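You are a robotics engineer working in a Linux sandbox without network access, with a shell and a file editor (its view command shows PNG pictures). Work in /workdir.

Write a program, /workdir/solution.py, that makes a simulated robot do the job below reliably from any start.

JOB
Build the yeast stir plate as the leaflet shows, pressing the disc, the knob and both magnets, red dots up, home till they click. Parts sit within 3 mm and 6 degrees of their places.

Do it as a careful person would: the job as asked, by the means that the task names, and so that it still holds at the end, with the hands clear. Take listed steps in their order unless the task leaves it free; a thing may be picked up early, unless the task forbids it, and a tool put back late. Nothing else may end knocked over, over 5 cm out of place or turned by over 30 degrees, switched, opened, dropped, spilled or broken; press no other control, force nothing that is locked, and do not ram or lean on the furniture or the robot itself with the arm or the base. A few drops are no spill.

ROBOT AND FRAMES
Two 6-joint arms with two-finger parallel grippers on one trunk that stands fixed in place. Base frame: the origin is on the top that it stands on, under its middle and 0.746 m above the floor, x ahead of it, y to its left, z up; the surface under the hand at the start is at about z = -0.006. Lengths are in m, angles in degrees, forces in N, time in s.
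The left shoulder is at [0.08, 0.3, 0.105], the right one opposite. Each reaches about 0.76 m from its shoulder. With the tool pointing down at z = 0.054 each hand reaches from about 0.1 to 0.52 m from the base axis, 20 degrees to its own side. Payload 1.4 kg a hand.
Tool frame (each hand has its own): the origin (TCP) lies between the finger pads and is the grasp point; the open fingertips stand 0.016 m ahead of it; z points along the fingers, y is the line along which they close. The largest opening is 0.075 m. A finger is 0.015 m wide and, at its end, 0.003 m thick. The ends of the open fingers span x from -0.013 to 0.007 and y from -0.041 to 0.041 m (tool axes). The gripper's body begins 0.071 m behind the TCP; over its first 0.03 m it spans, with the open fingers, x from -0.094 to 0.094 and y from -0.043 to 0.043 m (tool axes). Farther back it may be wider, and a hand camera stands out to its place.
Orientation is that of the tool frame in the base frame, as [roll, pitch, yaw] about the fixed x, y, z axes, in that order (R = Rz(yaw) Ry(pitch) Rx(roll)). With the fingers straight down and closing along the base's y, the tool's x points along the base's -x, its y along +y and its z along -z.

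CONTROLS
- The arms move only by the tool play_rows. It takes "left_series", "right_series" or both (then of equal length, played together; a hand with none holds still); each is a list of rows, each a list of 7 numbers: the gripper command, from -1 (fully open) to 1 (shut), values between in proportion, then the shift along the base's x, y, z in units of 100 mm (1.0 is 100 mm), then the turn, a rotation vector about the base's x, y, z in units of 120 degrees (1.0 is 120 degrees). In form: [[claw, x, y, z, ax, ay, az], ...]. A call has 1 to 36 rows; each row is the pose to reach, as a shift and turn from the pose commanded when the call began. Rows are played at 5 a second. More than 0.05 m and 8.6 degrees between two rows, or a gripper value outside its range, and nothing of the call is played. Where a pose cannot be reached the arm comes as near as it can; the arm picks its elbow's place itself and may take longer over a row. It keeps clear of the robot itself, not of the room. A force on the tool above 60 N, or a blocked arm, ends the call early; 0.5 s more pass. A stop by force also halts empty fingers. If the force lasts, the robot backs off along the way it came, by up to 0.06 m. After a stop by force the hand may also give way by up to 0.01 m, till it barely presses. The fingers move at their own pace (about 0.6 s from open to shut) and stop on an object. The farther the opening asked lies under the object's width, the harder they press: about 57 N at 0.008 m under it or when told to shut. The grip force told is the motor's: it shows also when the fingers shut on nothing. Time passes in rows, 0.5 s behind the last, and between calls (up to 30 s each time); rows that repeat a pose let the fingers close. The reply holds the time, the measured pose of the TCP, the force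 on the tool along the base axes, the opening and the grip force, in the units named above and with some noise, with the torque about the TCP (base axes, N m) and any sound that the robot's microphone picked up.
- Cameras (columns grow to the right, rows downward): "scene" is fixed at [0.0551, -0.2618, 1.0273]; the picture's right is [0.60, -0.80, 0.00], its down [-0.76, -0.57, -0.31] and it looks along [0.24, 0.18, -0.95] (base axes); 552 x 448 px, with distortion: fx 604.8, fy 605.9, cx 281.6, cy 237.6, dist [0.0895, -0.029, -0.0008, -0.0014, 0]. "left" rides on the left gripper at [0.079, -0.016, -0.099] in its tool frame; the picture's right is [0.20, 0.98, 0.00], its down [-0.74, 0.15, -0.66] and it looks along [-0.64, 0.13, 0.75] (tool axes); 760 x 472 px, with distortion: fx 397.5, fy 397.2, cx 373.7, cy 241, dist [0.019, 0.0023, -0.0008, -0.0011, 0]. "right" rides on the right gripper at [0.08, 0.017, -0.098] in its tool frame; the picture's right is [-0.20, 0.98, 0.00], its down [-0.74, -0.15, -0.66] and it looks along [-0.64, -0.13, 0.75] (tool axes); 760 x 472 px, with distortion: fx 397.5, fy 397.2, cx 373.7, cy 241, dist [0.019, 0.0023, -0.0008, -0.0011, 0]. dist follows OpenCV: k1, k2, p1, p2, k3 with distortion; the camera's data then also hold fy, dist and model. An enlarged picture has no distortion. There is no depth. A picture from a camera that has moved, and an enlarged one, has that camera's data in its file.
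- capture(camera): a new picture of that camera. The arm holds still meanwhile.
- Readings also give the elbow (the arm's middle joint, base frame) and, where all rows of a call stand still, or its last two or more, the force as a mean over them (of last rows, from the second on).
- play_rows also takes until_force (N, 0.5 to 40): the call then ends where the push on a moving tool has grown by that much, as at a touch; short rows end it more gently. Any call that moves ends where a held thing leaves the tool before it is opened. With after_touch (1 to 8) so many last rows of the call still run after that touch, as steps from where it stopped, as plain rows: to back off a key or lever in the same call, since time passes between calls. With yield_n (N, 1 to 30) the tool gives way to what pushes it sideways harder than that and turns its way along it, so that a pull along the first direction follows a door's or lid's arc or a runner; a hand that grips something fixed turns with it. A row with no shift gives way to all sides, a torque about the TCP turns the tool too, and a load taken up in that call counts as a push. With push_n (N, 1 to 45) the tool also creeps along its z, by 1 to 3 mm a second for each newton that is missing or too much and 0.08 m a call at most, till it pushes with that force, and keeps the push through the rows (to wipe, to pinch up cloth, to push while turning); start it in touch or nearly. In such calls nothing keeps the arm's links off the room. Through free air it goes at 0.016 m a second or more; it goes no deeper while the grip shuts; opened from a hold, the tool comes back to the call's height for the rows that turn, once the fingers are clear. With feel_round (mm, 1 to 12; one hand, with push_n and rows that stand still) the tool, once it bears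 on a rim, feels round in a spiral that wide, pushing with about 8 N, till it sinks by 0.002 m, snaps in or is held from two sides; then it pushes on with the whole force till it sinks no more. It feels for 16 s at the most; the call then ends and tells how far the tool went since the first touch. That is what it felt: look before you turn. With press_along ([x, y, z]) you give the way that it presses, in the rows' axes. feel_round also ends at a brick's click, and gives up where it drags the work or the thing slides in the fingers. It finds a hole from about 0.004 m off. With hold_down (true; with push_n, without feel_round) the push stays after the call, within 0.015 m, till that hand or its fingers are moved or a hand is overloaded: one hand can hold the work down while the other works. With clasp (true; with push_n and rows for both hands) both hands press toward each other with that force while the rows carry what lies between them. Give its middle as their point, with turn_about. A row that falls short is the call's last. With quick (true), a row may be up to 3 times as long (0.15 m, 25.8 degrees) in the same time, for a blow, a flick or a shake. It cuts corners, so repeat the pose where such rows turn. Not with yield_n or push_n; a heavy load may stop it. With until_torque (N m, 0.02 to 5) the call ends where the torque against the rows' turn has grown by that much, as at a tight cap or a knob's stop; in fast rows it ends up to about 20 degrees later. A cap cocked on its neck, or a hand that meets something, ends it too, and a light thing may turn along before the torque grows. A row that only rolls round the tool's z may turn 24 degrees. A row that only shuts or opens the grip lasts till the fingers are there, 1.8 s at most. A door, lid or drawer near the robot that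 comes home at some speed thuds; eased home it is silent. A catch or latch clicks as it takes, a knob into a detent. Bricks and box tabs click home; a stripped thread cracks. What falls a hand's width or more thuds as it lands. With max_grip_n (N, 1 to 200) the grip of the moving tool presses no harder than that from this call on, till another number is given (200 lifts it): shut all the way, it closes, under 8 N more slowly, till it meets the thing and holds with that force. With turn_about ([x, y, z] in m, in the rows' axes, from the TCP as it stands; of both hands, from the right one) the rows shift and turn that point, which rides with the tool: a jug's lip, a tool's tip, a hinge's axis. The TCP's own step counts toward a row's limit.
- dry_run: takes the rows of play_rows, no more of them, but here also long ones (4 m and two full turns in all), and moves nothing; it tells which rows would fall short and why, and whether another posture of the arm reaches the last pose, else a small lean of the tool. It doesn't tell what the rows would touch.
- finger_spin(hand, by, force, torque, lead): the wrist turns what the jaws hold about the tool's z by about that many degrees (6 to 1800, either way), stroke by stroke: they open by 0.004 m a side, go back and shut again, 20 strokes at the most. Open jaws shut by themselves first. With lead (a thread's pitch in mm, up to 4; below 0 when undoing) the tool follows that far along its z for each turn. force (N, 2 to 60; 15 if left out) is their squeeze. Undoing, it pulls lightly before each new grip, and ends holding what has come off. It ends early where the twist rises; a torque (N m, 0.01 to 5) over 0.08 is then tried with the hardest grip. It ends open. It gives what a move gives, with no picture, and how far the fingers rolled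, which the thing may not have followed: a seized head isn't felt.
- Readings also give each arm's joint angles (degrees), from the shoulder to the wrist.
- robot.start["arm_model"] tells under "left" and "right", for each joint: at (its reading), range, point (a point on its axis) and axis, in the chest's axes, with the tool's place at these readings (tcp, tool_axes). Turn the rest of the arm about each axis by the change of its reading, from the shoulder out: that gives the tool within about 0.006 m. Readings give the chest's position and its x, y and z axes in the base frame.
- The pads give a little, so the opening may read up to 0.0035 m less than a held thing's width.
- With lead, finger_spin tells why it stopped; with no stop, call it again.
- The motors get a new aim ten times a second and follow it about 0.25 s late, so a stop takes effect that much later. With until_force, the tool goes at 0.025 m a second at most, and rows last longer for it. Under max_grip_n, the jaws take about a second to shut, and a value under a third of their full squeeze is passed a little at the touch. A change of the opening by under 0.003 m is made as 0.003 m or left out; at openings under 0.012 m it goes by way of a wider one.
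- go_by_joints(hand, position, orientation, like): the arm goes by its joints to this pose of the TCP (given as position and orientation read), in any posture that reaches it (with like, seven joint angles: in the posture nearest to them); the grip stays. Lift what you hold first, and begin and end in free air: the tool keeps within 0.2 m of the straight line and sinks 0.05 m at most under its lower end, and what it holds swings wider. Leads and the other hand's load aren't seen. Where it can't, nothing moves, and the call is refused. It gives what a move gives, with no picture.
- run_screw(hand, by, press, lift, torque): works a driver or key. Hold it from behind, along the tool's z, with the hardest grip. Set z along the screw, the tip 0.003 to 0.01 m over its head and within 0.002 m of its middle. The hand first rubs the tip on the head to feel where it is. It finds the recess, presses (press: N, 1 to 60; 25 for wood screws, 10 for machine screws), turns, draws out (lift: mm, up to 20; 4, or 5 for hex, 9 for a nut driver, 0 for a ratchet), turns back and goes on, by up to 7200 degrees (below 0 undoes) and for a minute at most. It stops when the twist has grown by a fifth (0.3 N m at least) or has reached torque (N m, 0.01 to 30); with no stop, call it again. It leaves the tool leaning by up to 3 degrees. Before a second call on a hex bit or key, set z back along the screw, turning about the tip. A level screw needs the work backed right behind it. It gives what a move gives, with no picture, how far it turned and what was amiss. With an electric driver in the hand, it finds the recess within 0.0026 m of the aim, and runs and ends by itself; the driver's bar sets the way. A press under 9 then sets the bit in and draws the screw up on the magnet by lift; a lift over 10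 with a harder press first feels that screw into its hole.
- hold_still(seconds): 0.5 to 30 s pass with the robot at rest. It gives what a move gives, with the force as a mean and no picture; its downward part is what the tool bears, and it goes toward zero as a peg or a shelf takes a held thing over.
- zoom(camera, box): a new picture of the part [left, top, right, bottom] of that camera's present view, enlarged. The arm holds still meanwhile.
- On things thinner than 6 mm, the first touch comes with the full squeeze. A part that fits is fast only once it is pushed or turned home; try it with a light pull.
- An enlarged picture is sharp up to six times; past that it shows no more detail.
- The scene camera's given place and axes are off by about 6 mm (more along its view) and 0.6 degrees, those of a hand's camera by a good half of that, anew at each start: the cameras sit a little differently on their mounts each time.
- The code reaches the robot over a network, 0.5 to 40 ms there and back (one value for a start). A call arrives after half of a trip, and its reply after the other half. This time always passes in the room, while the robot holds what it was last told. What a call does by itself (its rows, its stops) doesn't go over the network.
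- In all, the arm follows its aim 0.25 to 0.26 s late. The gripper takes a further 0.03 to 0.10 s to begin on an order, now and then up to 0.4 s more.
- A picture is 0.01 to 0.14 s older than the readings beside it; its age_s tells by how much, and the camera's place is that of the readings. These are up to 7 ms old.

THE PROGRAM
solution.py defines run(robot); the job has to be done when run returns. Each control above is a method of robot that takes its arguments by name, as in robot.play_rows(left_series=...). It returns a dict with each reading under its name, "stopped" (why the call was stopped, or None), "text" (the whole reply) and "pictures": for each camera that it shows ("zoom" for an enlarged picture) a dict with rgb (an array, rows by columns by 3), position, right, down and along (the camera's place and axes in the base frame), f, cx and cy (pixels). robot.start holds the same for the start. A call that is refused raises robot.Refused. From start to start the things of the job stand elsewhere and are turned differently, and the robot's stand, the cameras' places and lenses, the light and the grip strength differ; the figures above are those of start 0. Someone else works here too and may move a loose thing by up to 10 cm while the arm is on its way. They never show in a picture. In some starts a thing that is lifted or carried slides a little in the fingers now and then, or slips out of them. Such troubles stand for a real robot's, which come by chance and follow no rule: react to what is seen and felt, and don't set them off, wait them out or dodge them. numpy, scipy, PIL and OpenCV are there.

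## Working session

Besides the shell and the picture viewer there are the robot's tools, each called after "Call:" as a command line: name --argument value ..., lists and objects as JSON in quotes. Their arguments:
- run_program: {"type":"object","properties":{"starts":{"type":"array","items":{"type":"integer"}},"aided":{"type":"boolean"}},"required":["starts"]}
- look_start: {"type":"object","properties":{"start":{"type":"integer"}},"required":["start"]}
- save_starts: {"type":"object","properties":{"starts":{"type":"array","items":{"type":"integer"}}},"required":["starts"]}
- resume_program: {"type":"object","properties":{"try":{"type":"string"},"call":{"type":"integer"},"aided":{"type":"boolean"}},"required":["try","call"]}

Start 0 reads:
clock: 0.0
left_position: [0.3947, 0.2975, 0.1161]
left_orientation: [-180.0, -2.0, 180.0]
left_force: [0.3, 0.0, -0.1]
left_torque: [0.01, -0.01, 0.03]
left_grip_width: 0.075
left_grip_force: 0.1
left_joint angles: [0.4, 25.8, 0.0, 75.2, 81.0, 90.0, 0.4]
left_elbow: [0.195, 0.299, 0.3432]
right_position: [0.3969, -0.2972, 0.1231]
right_orientation: [179.8, -2.0, -179.9]
right_force: [0.8, -0.3, 0.5]
right_torque: [0.05, 0.02, 0.02]
right_grip_width: 0.075
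right_grip_force: 0.0
right_joint angles: [0.4, 26.5, 0.0, 72.7, 82.9, 89.8, 0.3]
right_elbow: [0.1979, -0.2991, 0.3409]
chest position: [0.0001, -0.0001, 0.105]
chest axes: [[1.0, 0.0, 0.0], [0.0, 1.0, 0.0], [0.0, 0.0, 1.0]]
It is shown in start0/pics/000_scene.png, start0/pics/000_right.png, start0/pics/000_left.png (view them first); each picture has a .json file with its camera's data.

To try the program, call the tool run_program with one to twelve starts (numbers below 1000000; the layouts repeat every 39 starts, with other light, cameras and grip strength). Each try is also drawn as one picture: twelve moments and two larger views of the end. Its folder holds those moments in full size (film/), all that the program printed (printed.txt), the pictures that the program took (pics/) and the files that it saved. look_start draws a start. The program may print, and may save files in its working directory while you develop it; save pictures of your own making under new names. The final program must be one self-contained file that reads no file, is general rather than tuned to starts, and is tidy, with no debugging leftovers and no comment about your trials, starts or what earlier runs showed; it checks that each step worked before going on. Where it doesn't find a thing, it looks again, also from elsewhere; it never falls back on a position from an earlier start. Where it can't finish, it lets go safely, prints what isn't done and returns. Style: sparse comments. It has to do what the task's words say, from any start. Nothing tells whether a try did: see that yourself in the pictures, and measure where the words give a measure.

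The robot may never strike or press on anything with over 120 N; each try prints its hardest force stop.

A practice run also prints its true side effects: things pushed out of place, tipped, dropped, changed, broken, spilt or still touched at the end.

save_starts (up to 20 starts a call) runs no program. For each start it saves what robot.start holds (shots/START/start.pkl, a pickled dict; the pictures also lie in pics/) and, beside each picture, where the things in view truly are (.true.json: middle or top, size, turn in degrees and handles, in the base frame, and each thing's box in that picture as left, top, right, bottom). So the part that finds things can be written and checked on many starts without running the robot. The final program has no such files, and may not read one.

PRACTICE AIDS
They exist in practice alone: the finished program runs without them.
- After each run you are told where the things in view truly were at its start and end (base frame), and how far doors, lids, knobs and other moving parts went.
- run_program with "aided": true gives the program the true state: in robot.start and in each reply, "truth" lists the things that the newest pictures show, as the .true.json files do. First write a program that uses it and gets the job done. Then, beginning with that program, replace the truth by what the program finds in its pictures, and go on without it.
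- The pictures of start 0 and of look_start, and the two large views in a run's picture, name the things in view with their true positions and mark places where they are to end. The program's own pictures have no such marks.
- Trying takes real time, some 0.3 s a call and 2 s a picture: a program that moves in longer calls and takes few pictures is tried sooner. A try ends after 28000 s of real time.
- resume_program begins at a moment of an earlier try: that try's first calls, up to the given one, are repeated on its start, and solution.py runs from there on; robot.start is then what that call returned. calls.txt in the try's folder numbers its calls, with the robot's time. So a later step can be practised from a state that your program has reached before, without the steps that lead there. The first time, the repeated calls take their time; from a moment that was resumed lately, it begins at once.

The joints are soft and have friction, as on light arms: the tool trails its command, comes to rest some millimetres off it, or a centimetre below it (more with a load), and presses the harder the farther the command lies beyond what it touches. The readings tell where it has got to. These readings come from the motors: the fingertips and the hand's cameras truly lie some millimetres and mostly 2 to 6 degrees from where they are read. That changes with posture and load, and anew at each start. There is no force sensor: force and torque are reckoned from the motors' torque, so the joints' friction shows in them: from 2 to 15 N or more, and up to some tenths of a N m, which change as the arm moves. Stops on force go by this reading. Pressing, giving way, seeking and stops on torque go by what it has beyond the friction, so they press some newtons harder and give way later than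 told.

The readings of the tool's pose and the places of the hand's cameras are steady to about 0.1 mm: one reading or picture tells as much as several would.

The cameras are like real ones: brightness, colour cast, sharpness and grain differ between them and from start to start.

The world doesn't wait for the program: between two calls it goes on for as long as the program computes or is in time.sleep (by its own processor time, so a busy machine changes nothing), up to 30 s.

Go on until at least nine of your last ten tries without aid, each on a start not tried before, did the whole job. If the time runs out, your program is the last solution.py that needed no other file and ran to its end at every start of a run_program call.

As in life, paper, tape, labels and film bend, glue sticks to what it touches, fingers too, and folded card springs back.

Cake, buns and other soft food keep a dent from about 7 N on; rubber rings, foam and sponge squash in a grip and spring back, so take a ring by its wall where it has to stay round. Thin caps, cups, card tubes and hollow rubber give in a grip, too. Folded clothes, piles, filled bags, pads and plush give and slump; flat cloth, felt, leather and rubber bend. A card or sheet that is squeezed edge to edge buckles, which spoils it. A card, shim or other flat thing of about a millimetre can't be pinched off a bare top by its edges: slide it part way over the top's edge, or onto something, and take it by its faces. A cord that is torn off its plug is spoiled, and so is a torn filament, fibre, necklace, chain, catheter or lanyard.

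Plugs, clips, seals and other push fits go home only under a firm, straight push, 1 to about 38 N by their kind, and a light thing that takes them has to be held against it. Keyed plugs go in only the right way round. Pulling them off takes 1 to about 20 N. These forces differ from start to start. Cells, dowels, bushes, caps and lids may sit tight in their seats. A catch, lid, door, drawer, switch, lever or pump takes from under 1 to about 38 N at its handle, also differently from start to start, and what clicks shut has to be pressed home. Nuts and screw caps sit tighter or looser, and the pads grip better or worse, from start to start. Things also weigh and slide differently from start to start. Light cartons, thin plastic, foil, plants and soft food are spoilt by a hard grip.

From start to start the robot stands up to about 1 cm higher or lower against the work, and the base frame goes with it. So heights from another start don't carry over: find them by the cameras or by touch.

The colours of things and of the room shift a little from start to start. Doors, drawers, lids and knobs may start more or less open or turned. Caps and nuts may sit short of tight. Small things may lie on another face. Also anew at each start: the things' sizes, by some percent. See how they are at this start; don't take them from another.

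```bash
cd /workdir; ls -laR . | head -50; cat start0/pics/*.json; nproc; free -g; python3 -c "import cv2, numpy, scipy; print(cv2.__version__, numpy.__version__, scipy.__version__)"
```

```text
.:
total 16
drwxr-xr-x  4 agent agent 4096 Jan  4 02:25 .
drwxr-xr-x 22 root  root  4096 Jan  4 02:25 ..
drwxr-xr-x  2 agent agent 4096 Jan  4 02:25 pics
drwxr-xr-x  3 agent agent 4096 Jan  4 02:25 start0

./pics:
total 8
drwxr-xr-x 2 agent agent 4096 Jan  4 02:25 .
drwxr-xr-x 4 agent agent 4096 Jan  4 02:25 ..

./start0:
total 12
drwxr-xr-x 3 agent agent 4096 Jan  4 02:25 .
drwxr-xr-x 4 agent agent 4096 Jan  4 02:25 ..
drwxr-xr-x 2 agent agent 4096 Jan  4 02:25 pics

./start0/pics:
total 1184
drwxr-xr-x 2 agent agent   4096 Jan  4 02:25 .
drwxr-xr-x 3 agent agent   4096 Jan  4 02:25 ..
-rw-r--r-- 1 agent agent    276 Jan  1  1970 000_left.json
-rw-r--r-- 1 agent agent 318331 Jan  1  1970 000_left.png
-rw-r--r-- 1 agent agent    278 Jan  1  1970 000_right.json
-rw-r--r-- 1 agent agent 514390 Jan  1  1970 000_right.png
-rw-r--r-- 1 agent agent    277 Jan  1  1970 000_scene.json
-rw-r--r-- 1 agent agent 353379 Jan  1  1970 000_scene.png
{"position": [0.3186, 0.2796, 0.2193], "right": [-0.2024, 0.9793, 0.0075], "down": [0.7611, 0.1524, 0.6304], "along": [0.6162, 0.1333, -0.7762], "f": 397.5, "cx": 373.7, "cy": 241.0, "fy": 397.2, "dist": [0.019, 0.0023, -0.0008, -0.0011, 0], "model": "radial", "age_s": 0.046}{"position": [0.319, -0.2805, 0.2228], "right": [0.2028, 0.9792, -0.0039], "down": [0.7613, -0.1551, 0.6297], "along": [0.6159, -0.1306, -0.7769], "f": 397.5, "cx": 373.7, "cy": 241.0, "fy": 397.2, "dist": [0.019, 0.0023, -0.0008, -0.0011, 0], "model": "radial", "age_s": 0.043}{"position": [0.0551, -0.2618, 1.0273], "right": [0.6008, -0.7994, 0.0], "down": [-0.7612, -0.572, -0.3057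], "along": [0.2444, 0.1836, -0.9521], "f": 604.8, "cx": 281.6, "cy": 237.6, "fy": 605.9, "dist": [0.0895, -0.029, -0.0008, -0.0014, 0], "model": "radial", "age_s": 0.074}2
               total        used        free      shared  buff/cache   available
Mem:               3           0           3           0           0           3
Swap:              0           0           0
4.12.0 2.3.5 1.16.1
```

View /workdir/start0/pics/000_scene.png

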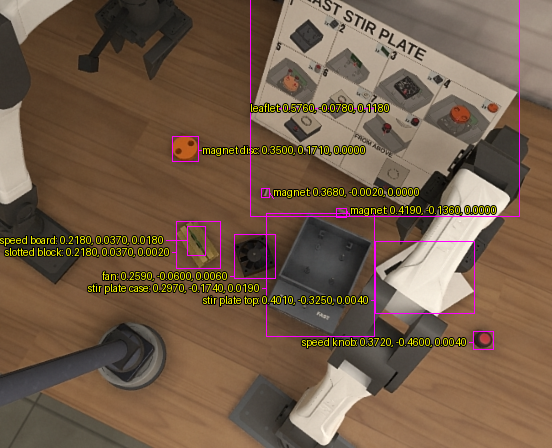

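View /workdir/start0/pics/000_right.png

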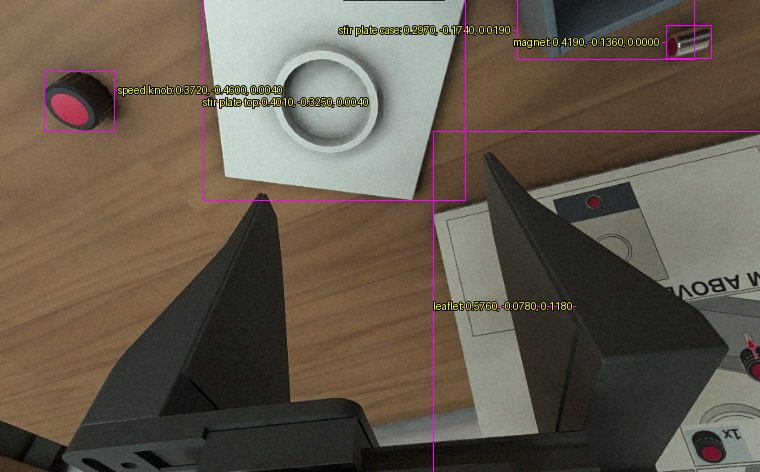

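View /workdir/start0/pics/000_left.png

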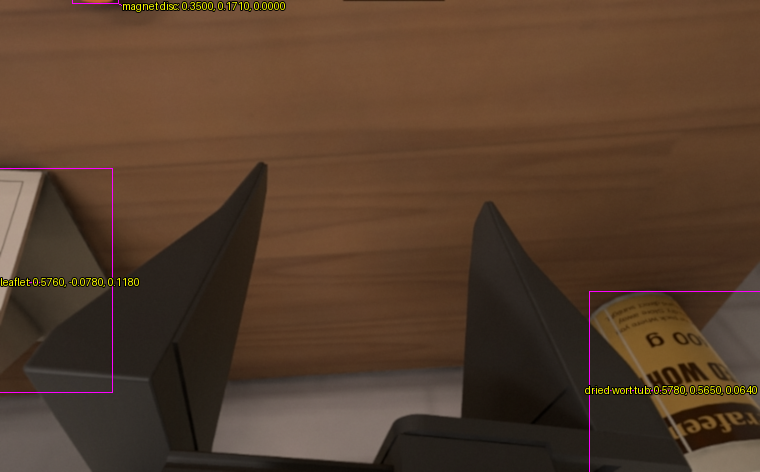

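```bash
cd /workdir; cat > solution.py <<'E'
import numpy as np, pickle
def run(robot):
    s=robot.start
    print({k:v for k,v in s.items() if k!='pictures'})
    for box in ([250,0,520,220],[265,0,375,90],[320,30,430,120],[370,50,480,140],[420,70,530,160],[255,40,365,130],[300,70,410,160],[350,90,460,180],[250,90,360,180],[340,125,450,215],[260,205,390,340],[165,205,285,290],[160,125,220,175],[240,175,360,230]):
        r=robot.zoom(camera='scene',box=box)
        print(r['text'], {k:v for k,v in r['pictures']['zoom'].items() if k!='rgb'}, r['pictures']['zoom']['rgb'].shape)
E
```

```text
(no output)
```

Call:
run_program --starts '[0]' --aided true

```text
start 0: the program ran to its end; ended at 0 s after 14 calls; force stops 0; side effects: none; picture: runs/001_start0/film.png
truly, at the start (base frame, m): stir plate case middle [0.297, -0.174, 0.019], turned -79.0 degrees; speed board middle [0.218, 0.037, 0.018], turned -109.0 degrees; fan middle [0.259, -0.06, 0.006], turned -34.0 degrees; stir plate top middle [0.401, -0.325, 0.004], turned -22.0 degrees; magnet disc middle [0.35, 0.171, 0.0], turned 162.0 degrees; magnet middle [0.419, -0.136, 0.0], turned 3.0 degrees; magnet middle [0.368, -0.002, 0.0], turned -71.0 degrees; speed knob middle [0.372, -0.46, 0.004], turned 28.0 degrees; leaflet middle [0.576, -0.078, 0.118], turned -86.0 degrees; dried wort tub middle [0.578, 0.565, 0.064], turned -83.0 degrees; slotted block middle [0.218, 0.037, 0.002], turned -109.0 degrees
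truly, at the end (base frame, m): stir plate case middle [0.297, -0.174, 0.019], turned -79.0 degrees; speed board middle [0.218, 0.037, 0.018], turned -109.0 degrees; fan middle [0.259, -0.06, 0.006], turned -34.0 degrees; stir plate top middle [0.401, -0.325, 0.004], turned -22.0 degrees; magnet disc middle [0.35, 0.171, 0.0], turned 162.0 degrees; magnet middle [0.419, -0.136, 0.0], turned 3.0 degrees; magnet middle [0.368, -0.002, 0.0], turned -71.0 degrees; speed knob middle [0.372, -0.46, 0.004], turned 28.0 degrees; leaflet middle [0.576, -0.078, 0.118], turned -86.0 degrees; dried wort tub middle [0.578, 0.565, 0.064], turned -83.0 degrees; slotted block middle [0.218, 0.037, 0.002], turned -109.0 degrees
long': array([ 0.2444,  0.1836, -0.9521]), 'f': 3045.6, 'cx': 133.4, 'cy': 985.6, 'age_s': 0.108} (449, 552, 3)
5.04 times; it has an f, cx and cy of its own {'position': array([ 0.0551, -0.2618,  1.0273]), 'right': array([ 0.6008, -0.7994,  0.    ]), 'down': array([-0.7612, -0.572 , -0.3057]), 'along': array([ 0.2444,  0.1836, -0.9521]), 'f': 3048.0, 'cx': -92.4, 'cy': 837.0, 'age_s': 0.118} (449, 552, 3)
5.03 times; it has an f, cx and cy of its own {'position': array([ 0.0551, -0.2618,  1.0273]), 'right': array([ 0.6008, -0.7994,  0.    ]), 'down': array([-0.7612, -0.572 , -0.3057]), 'along': array([ 0.2444,  0.1836, -0.9521]), 'f': 3040.2, 'cx': -340.4, 'cy': 735.9, 'age_s': 0.128} (449, 552, 3)
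5.03 times; it has an f, cx and cy of its own {'position': array([ 0.0551, -0.2618,  1.0273]), 'right': array([ 0.6008, -0.7994,  0.    ]), 'down': array([-0.7612, -0.572 , -0.3057]), 'along': array([ 0.2444,  0.1836, -0.9521]), 'f': 3041.0, 'cx': 158.4, 'cy': 737.0, 'age_s': 0.071} (449, 552, 3)
5.02 times; it has an f, cx and cy of its own {'position': array([ 0.0551, -0.2618,  1.0273]), 'right': array([ 0.6008, -0.7994,  0.    ]), 'down': array([-0.7612, -0.572 , -0.3057]), 'along': array([ 0.2444,  0.1836, -0.9521]), 'f': 3034.5, 'cx': -290.2, 'cy': 561.6, 'age_s': 0.081} (449, 552, 3)
3.34 times; it has an f, cx and cy of its own {'position': array([ 0.0551, -0.2618,  1.0273]), 'right': array([ 0.6008, -0.7994,  0.    ]), 'down': array([-0.7612, -0.572 , -0.3057]), 'along': array([ 0.2444,  0.1836, -0.9521]), 'f': 2019.9, 'cx': 131.4, 'cy': 108.5, 'age_s': 0.091} (449, 552, 3)
4.62 times; it has an f, cx and cy of its own {'position': array([ 0.0551, -0.2618,  1.0273]), 'right': array([ 0.6008, -0.7994,  0.    ]), 'down': array([-0.7612, -0.572 , -0.3057]), 'along': array([ 0.2444,  0.1836, -0.9521]), 'f': 2792.2, 'cx': 536.1, 'cy': 179.0, 'age_s': 0.101} (449, 552, 3)
9.03 times; it has an f, cx and cy of its own {'position': array([ 0.0551, -0.2618,  1.0273]), 'right': array([ 0.6008, -0.7994,  0.    ]), 'down': array([-0.7612, -0.572 , -0.3057]), 'along': array([ 0.2444,  0.1836, -0.9521]), 'f': 5462.1, 'cx': 1098.6, 'cy': 1010.3, 'age_s': 0.121} (449, 552, 3)
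4.60 times; it has an f, cx and cy of its own {'position': array([ 0.0551, -0.2618,  1.0273]), 'right': array([ 0.6008, -0.7994,  0.    ]), 'down': array([-0.7612, -0.572 , -0.3057]), 'along': array([ 0.2444,  0.1836, -0.9521]), 'f': 2784.4, 'cx': 191.2, 'cy': 385.7, 'age_s': 0.064} (449, 552, 3)
```

Call:
save_starts --starts '[0,1,2,3,4,5,6,7,8,9,10,11,12,13,14,15,16,17,18,19]'

```text
shots/0: start.pkl, pics/000_scene.true.json, pics/000_right.true.json, pics/000_left.true.json
shots/1: start.pkl, pics/000_scene.true.json, pics/000_right.true.json, pics/000_left.true.json
shots/2: start.pkl, pics/000_scene.true.json, pics/000_right.true.json, pics/000_left.true.json
shots/3: start.pkl, pics/000_scene.true.json, pics/000_right.true.json, pics/000_left.true.json
shots/4: start.pkl, pics/000_scene.true.json, pics/000_right.true.json, pics/000_left.true.json
shots/5: start.pkl, pics/000_scene.true.json, pics/000_right.true.json, pics/000_left.true.json
shots/6: start.pkl, pics/000_scene.true.json, pics/000_right.true.json, pics/000_left.true.json
shots/7: start.pkl, pics/000_scene.true.json, pics/000_right.true.json, pics/000_left.true.json
shots/8: start.pkl, pics/000_scene.true.json, pics/000_right.true.json, pics/000_left.true.json
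shots/9: start.pkl, pics/000_scene.true.json, pics/000_right.true.json, pics/000_left.true.json
shots/10: start.pkl, pics/000_scene.true.json, pics/000_right.true.json, pics/000_left.true.json
shots/11: start.pkl, pics/000_scene.true.json, pics/000_right.true.json, pics/000_left.true.json
shots/12: start.pkl, pics/000_scene.true.json, pics/000_right.true.json, pics/000_left.true.json
shots/13: start.pkl, pics/000_scene.true.json, pics/000_right.true.json, pics/000_left.true.json
shots/14: start.pkl, pics/000_scene.true.json, pics/000_right.true.json, pics/000_left.true.json
shots/15: start.pkl, pics/000_scene.true.json, pics/000_right.true.json, pics/000_left.true.json
shots/16: start.pkl, pics/000_scene.true.json, pics/000_right.true.json, pics/000_left.true.json
shots/17: start.pkl, pics/000_scene.true.json, pics/000_right.true.json, pics/000_left.true.json
shots/18: start.pkl, pics/000_scene.true.json, pics/000_right.true.json, pics/000_left.true.json
shots/19: start.pkl, pics/000_scene.true.json, pics/000_right.true.json, pics/000_left.true.json
```

```bash
cd /workdir; ls -R runs/001_start0 shots/0; head -c 6000 runs/001_start0/printed.txt; echo; cat shots/0/pics/000_scene.true.json; cat runs/001_start0/calls.txt
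```

```text
runs/001_start0:
calls.txt
film
film.png
pics
printed.txt
solution.py

runs/001_start0/film:
00_0s.png
01_0s.png
02_0s.png
03_0s.png
04_0s.png
05_0s.png
06_0s.png
07_0s.png
08_0s.png
09_0s.png
10_0s.png
11_0s.png

runs/001_start0/pics:
000_left.json
000_left.png
000_right.json
000_right.png
000_scene.json
000_scene.png
001_zoom.json
001_zoom.png
002_zoom.json
002_zoom.png
003_zoom.json
003_zoom.png
004_zoom.json
004_zoom.png
005_zoom.json
005_zoom.png
006_zoom.json
006_zoom.png
007_zoom.json
007_zoom.png
008_zoom.json
008_zoom.png
009_zoom.json
009_zoom.png
010_zoom.json
010_zoom.png
011_zoom.json
011_zoom.png
012_zoom.json
012_zoom.png
013_zoom.json
013_zoom.png
014_zoom.json
014_zoom.png

shots/0:
pics
start.pkl

shots/0/pics:
000_left.json
000_left.png
000_left.true.json
000_right.json
000_right.png
000_right.true.json
000_scene.json
000_scene.png
000_scene.true.json
{'stopped': None, 'text': 'clock: 0.0\nleft_position: [0.3947, 0.2975, 0.1161]\nleft_orientation: [-180.0, -2.0, 180.0]\nleft_force: [0.3, 0.0, -0.1]\nleft_torque: [0.01, -0.01, 0.03]\nleft_grip_width: 0.075\nleft_grip_force: 0.1\nleft_joint angles: [0.4, 25.8, 0.0, 75.2, 81.0, 90.0, 0.4]\nleft_elbow: [0.195, 0.299, 0.3432]\nright_position: [0.3969, -0.2972, 0.1231]\nright_orientation: [179.8, -2.0, -179.9]\nright_force: [0.8, -0.3, 0.5]\nright_torque: [0.05, 0.02, 0.02]\nright_grip_width: 0.075\nright_grip_force: 0.0\nright_joint angles: [0.4, 26.5, 0.0, 72.7, 82.9, 89.8, 0.3]\nright_elbow: [0.1979, -0.2991, 0.3409]\nchest position: [0.0001, -0.0001, 0.105]\nchest axes: [[1.0, 0.0, 0.0], [0.0, 1.0, 0.0], [0.0, 0.0, 1.0]]', 'clock': 0.0, 'left_position': [0.3947, 0.2975, 0.1161], 'left_orientation': [-180.0, -2.0, 180.0], 'left_force': [0.3, 0.0, -0.1], 'left_torque': [0.01, -0.01, 0.03], 'left_grip_width':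 0.075, 'left_grip_force': 0.1, 'left_joint angles': [0.4, 25.8, 0.0, 75.2, 81.0, 90.0, 0.4], 'left_elbow': [0.195, 0.299, 0.3432], 'right_position': [0.3969, -0.2972, 0.1231], 'right_orientation': [179.8, -2.0, -179.9], 'right_force': [0.8, -0.3, 0.5], 'right_torque': [0.05, 0.02, 0.02], 'right_grip_width': 0.075, 'right_grip_force': 0.0, 'right_joint angles': [0.4, 26.5, 0.0, 72.7, 82.9, 89.8, 0.3], 'right_elbow': [0.1979, -0.2991, 0.3409], 'chest position': [0.0001, -0.0001, 0.105], 'chest axes': [[1.0, 0.0, 0.0], [0.0, 1.0, 0.0], [0.0, 0.0, 1.0]], 'truth': [{'name': 'stir plate case', 'centre': [0.297, -0.174, 0.019], 'size': [0.124, 0.172, 0.048], 'yaw': -79.0, 'tilt': 0, 'foot_top_z': [-0.006, 0.043]}, {'name': 'speed board', 'centre': [0.218, 0.037, 0.018], 'size': [0.054, 0.006, 0.035], 'yaw': -109.0, 'tilt': 0, 'foot_top_z': [0.0, 0.035]}, {'name': 'fan', 'centre': [0.259, -0.06, 0.006], 'size': [0.058, 0.058, 0.023], 'yaw': -34.0, 'tilt': 0, 'foot_top_z': [-0.006, 0.017]}, {'name': 'stir plate top', 'centre': [0.401, -0.325, 0.004], 'size': [0.124, 0.124, 0.019], 'yaw': -22.0, 'tilt': 0, 'foot_top_z': [-0.006, 0.014]}, {'name': 'magnet disc', 'centre': [0.35, 0.171, 0.0], 'size': [0.047, 0.047, 0.012], 'yaw': 162.0, 'tilt': 0, 'foot_top_z': [-0.006, 0.006]}, {'name': 'magnet', 'centre': [0.419, -0.136, 0.0], 'size': [0.012, 0.011, 0.015], 'yaw': 3.0, 'tilt': 90, 'foot_top_z': [-0.006, 0.006]}, {'name': 'magnet', 'centre': [0.368, -0.002, 0.0], 'size': [0.012, 0.011, 0.015], 'yaw': -71.0, 'tilt': 90, 'foot_top_z': [-0.006, 0.006]}, {'name': 'speed knob', 'centre': [0.372, -0.46, 0.004], 'size': [0.027, 0.027, 0.018], 'yaw': 28.0, 'tilt': 0, 'foot_top_z': [-0.006, 0.013]}, {'name': 'leaflet', 'centre': [0.576, -0.078, 0.118], 'size': [0.391, 0.179, 0.247], 'yaw':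 -86.0, 'tilt': 0, 'foot_top_z': [-0.006, 0.241]}, {'name': 'dried wort tub', 'centre': [0.578, 0.565, 0.064], 'size': [0.075, 0.072, 0.139], 'yaw': -83.0, 'tilt': 0, 'foot_top_z': [-0.006, 0.133]}, {'name': 'slotted block', 'centre': [0.218, 0.037, 0.002], 'size': [0.078, 0.043, 0.016], 'yaw': -109.0, 'tilt': 0, 'foot_top_z': [-0.006, 0.01]}], 'arm_model': {'left': {'at': [0.38, 25.83, 0.0, 75.2, 80.98, 90.0, 0.42], 'range': [[-148.0, 173.0], [-88.0, 118.0], [0.0, 0.0], [2.0, 175.0], [-88.0, 88.0], [2.0, 178.0], [-118.0, 118.0]], 'point': [[0.06, 0.3, -0.0409], [0.08, 0.2998, 0.0], [0.08, 0.2998, 0.0], [0.195, 0.2991, 0.2377], [0.447, 0.2974, 0.2497], [0.4838, 0.2972, 0.1744], [0.4431, 0.2974, 0.1405]], 'axis': [[0.0, 0.0, -1.0], [0.0067, 1.0, 0.0], [0.0, 0.0, 0.0], [0.0067, 1.0, 0.0], [0.0067, 1.0, 0.0], [0.9994, -0.0067, -0.035], [0.035, -0.0002, 0.9994]], 'slides': [False, False, False, False, False, False, False], 'tcp': [0.3946, 0.2974, 0.0111], 'tool_axes': [[-0.9994, -0.0007, 0.035], [-0.0007, 1.0, 0.0002], [-0.035, 0.0002, -0.9994]]}, 'right': {'at': [0.36, 26.47, 0.0, 72.68, 82.86, 89.81, 0.27], 'range': [[-148.0, 173.0], [-88.0, 118.0], [0.0, 0.0], [2.0, 175.0], [-88.0, 88.0], [2.0, 178.0], [-118.0, 118.0]], 'point': [[0.06, -0.3, -0.0409], [0.08, -0.2998, 0.0], [0.08, -0.2998, 0.0], [0.1977, -0.2991, 0.2364], [0.4491, -0.2975, 0.2566], [0.486, -0.2973, 0.1813], [0.4453, -0.2975, 0.1474]], 'axis': [[0.0, 0.0, 1.0], [-0.0063, 1.0, 0.0], [0.0, 0.0, 0.0], [-0.0063, 1.0, 0.0], [-0.0063, 1.0, 0.0], [-0.9994, -0.0063, 0.0351], [-0.0351, 0.0031, -0.9994]], 'slides': [False, False, False, False, False, False, False], 'tcp': [0.3967, -0.2971, 0.018], 'tool_axes': [[-0.9994, -0.0015, 0.0351], [-0.0014, 1.0, 0.0031], [-0.0351, 0.0031, -0.9994]]}}}
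2.06 times; it has an f, cx and cy of its own {'position': array([ 0.0551, -0.2618,  1.0273]), 'right': array([ 0.6008, -0.7994,  0.    ]), 'down': array([-0.7612, -0.572 , -0.3057]), 'along': array([ 0.2444,  0.1836, -0.9521]), 'f': 1248.9, 'cx': 65.1, 'cy': 483.4, 'age_s': 0.114} (449, 552, 3)
5.05 times; it has an f, cx and cy of its own {'position': array([ 0.0551, -0.2618,  1.0273]), 'right': array([ 0.6008, -0.7994,  0.    ]), 'down': array([-0.7612, -0.572 , -0.3057]), 'along': array([ 0.2444,  0.1836, -0.9521]), 'f': 3054.9, 'cx': 83.1, 'cy': 1182.4, 'age_s': 0.114} (449, 552, 3)
5.06 times; it has an f, cx and cy of its own {'position': array([ 0.0551, -0.2618,  1.0273]), 'right': array([ 0.6008, -0.7994,  0.    ]), 'down': array([-0.7612, -0.572 , -0.3057]), 'along': array([ 0.2444,  0.1836, -0.9521]), 'f': 3057.3, 'cx': -192.8, 'cy': 1036.9, 'age_s': 0.068} (449, 552, 3)
5.05 times; it has an f, cx and cy of its own {'position': array([ 0.0551, -0.2618,  1.0273]), 'right': array([ 0.6008, -0.7994,  0.    ]), 'down': array([-0.7612, -0.572 , -0.3057]), 'along': array([ 0.2444,  0.1836, -0.9521]), 'f': 3051.6, 'cx': -440.7, 'cy': 935.2, 'age_s': 0.078} (449, 552, 3)
5.04 times; it has an f, cx and cy of its own {'position': array([ 0.0551, -0.2618,  1.0273]), 'right': array([ 0.6008, -0.7994,  0.    ]), 'down': array([-0.7612, -0.572 , -0.3057]), 'along': array([ 0.2444,  0.1836, -0.9521]), 'f': 3045.9, 'cx': -686.3, 'cy': 833.3, 'age_s': 0.088} (449, 552, 3)
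5.04 tim
{"time_s": 0.0, "things": [{"name": "stir plate case", "centre": [0.297, -0.174, 0.019], "size": [0.124, 0.172, 0.048], "yaw": -79.0, "tilt": 0, "foot_top_z": [-0.006, 0.043], "box": [266, 213, 374, 336]}, {"name": "speed board", "centre": [0.218, 0.037, 0.018], "size": [0.054, 0.006, 0.035], "yaw": -109.0, "tilt": 0, "foot_top_z": [0.0, 0.035], "box": [187, 226, 205, 255]}, {"name": "fan", "centre": [0.259, -0.06, 0.006], "size": [0.058, 0.058, 0.023], "yaw": -34.0, "tilt": 0, "foot_top_z": [-0.006, 0.017], "box": [234, 234, 275, 278]}, {"name": "stir plate top", "centre": [0.401, -0.325, 0.004], "size": [0.124, 0.124, 0.019], "yaw": -22.0, "tilt": 0, "foot_top_z": [-0.006, 0.014], "box": [375, 241, 474, 313]}, {"name": "magnet disc", "centre": [0.35, 0.171, 0.0], "size": [0.047, 0.047, 0.012], "yaw": 162.0, "tilt": 0, "foot_top_z": [-0.006, 0.006], "box": [172, 136, 198, 161]}, {"name": "magnet", "centre": [0.419, -0.136, 0.0], "size": [0.012, 0.011, 0.015], "yaw": 3.0, "tilt": 90, "foot_top_z": [-0.006, 0.006], "box": [336, 208, 346, 217]}, {"name": "magnet", "centre": [0.368, -0.002, 0.0], "size": [0.012, 0.011, 0.015], "yaw": -71.0, "tilt": 90, "foot_top_z": [-0.006, 0.006], "box": [261, 188, 269, 197]}, {"name": "speed knob", "centre": [0.372, -0.46, 0.004], "size": [0.027, 0.027, 0.018], "yaw": 28.0, "tilt": 0, "foot_top_z": [-0.006, 0.013], "box": [473, 331, 493, 349]}, {"name": "leaflet", "centre": [0.576, -0.078, 0.118], "size": [0.391, 0.179, 0.247], "yaw": -86.0, "tilt": 0, "foot_top_z": [-0.006, 0.241], "box": [250, -3, 519, 216]}, {"name": "dried wort tub", "centre": [0.578, 0.565, 0.064], "size": [0.075, 0.072, 0.139], "yaw": -83.0, "tilt": 0, "foot_top_z": [-0.006, 0.133]}, {"name": "slotted block", "centre": [0.218, 0.037, 0.002], "size": [0.078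, 0.043, 0.016], "yaw": -109.0, "tilt": 0, "foot_top_z": [-0.006, 0.01], "box": [176, 221, 220, 268]}]}1 0.0 s zoom
2 0.0 s zoom
3 0.1 s zoom
4 0.1 s zoom
5 0.1 s zoom
6 0.1 s zoom
7 0.1 s zoom
8 0.1 s zoom
9 0.1 s zoom
10 0.1 s zoom
11 0.1 s zoom
12 0.2 s zoom
13 0.2 s zoom
14 0.2 s zoom
```

View /workdir/runs/001_start0/film.png

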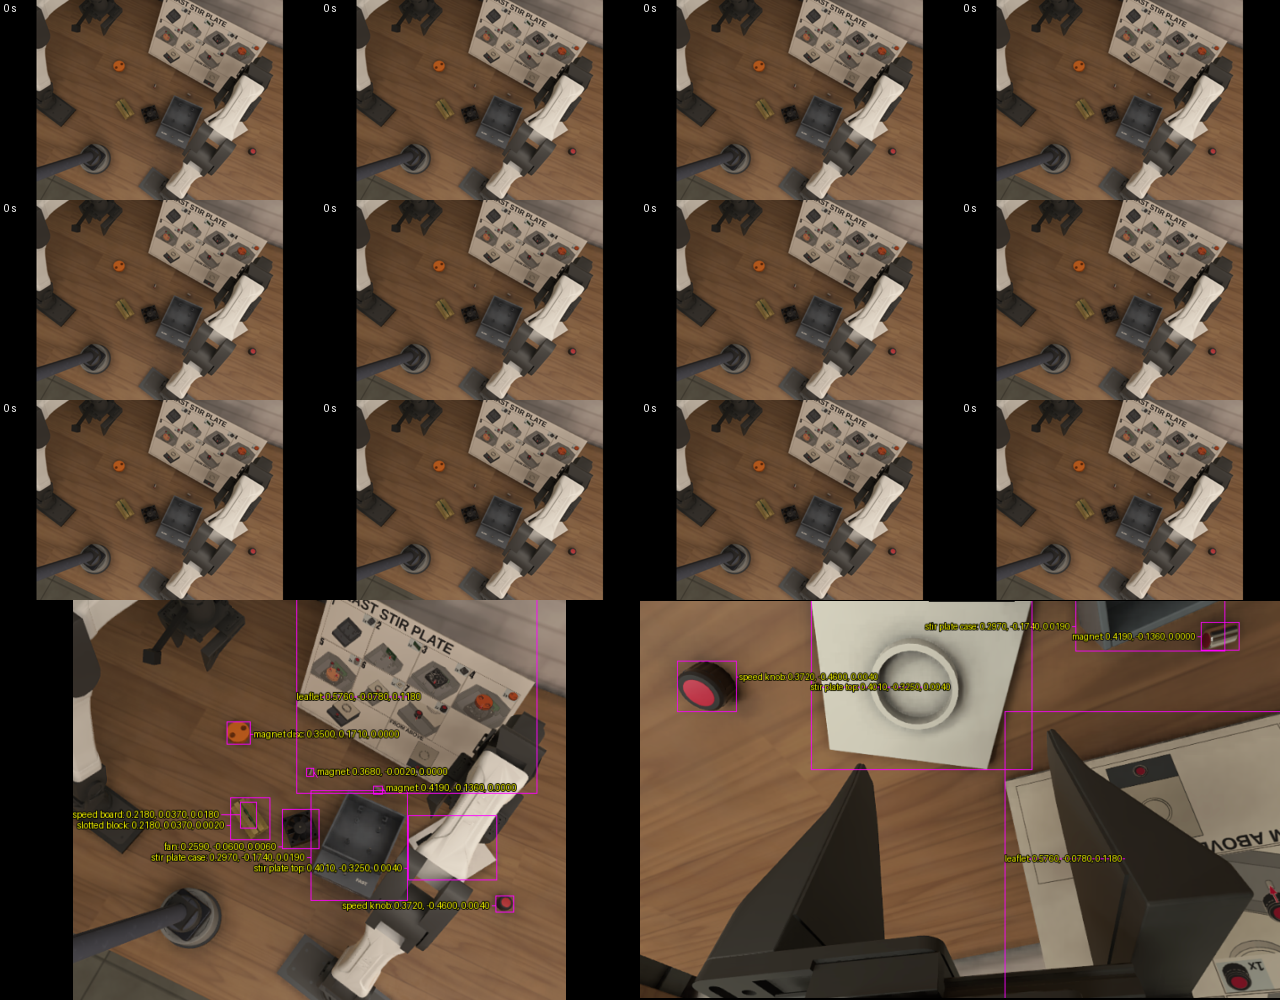

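```bash
cd /workdir; mkdir -p tmp; cat > mont.py <<'E'
import sys, cv2, numpy as np
def mont(ims, cols, out, labels=None, scale=1.0):
    ims=[cv2.resize(i,None,fx=scale,fy=scale,interpolation=cv2.INTER_AREA if scale<1 else cv2.INTER_CUBIC) if scale!=1 else i.copy() for i in ims]
    h=max(i.shape[0] for i in ims); w=max(i.shape[1] for i in ims)
    rows=(len(ims)+cols-1)//cols
    M=np.zeros((rows*h,cols*w,3),np.uint8)
    for k,i in enumerate(ims):
        if labels: 
            cv2.putText(i,labels[k],(3,14),0,0.5,(0,0,0),3); cv2.putText(i,labels[k],(3,14),0,0.5,(0,255,255),1)
        M[k//cols*h:k//cols*h+i.shape[0],k%cols*w:k%cols*w+i.shape[1]]=i
    cv2.imwrite(out,M)
if __name__=='__main__':
    out,cols,scale=sys.argv[1],int(sys.argv[2]),float(sys.argv[3])
    fs=sys.argv[4:]
    mont([cv2.imread(f) for f in fs],cols,out,['/'.join(f.split('/')[-3::2]) for f in fs],scale)
E
P=runs/001_start0/pics; python3 mont.py tmp/a.png 3 1 $P/00[1-6]_zoom.png; python3 mont.py tmp/b.png 3 1 $P/00[7-9]_zoom.png $P/01[0-4]_zoom.png
```

```text
(no output)
```

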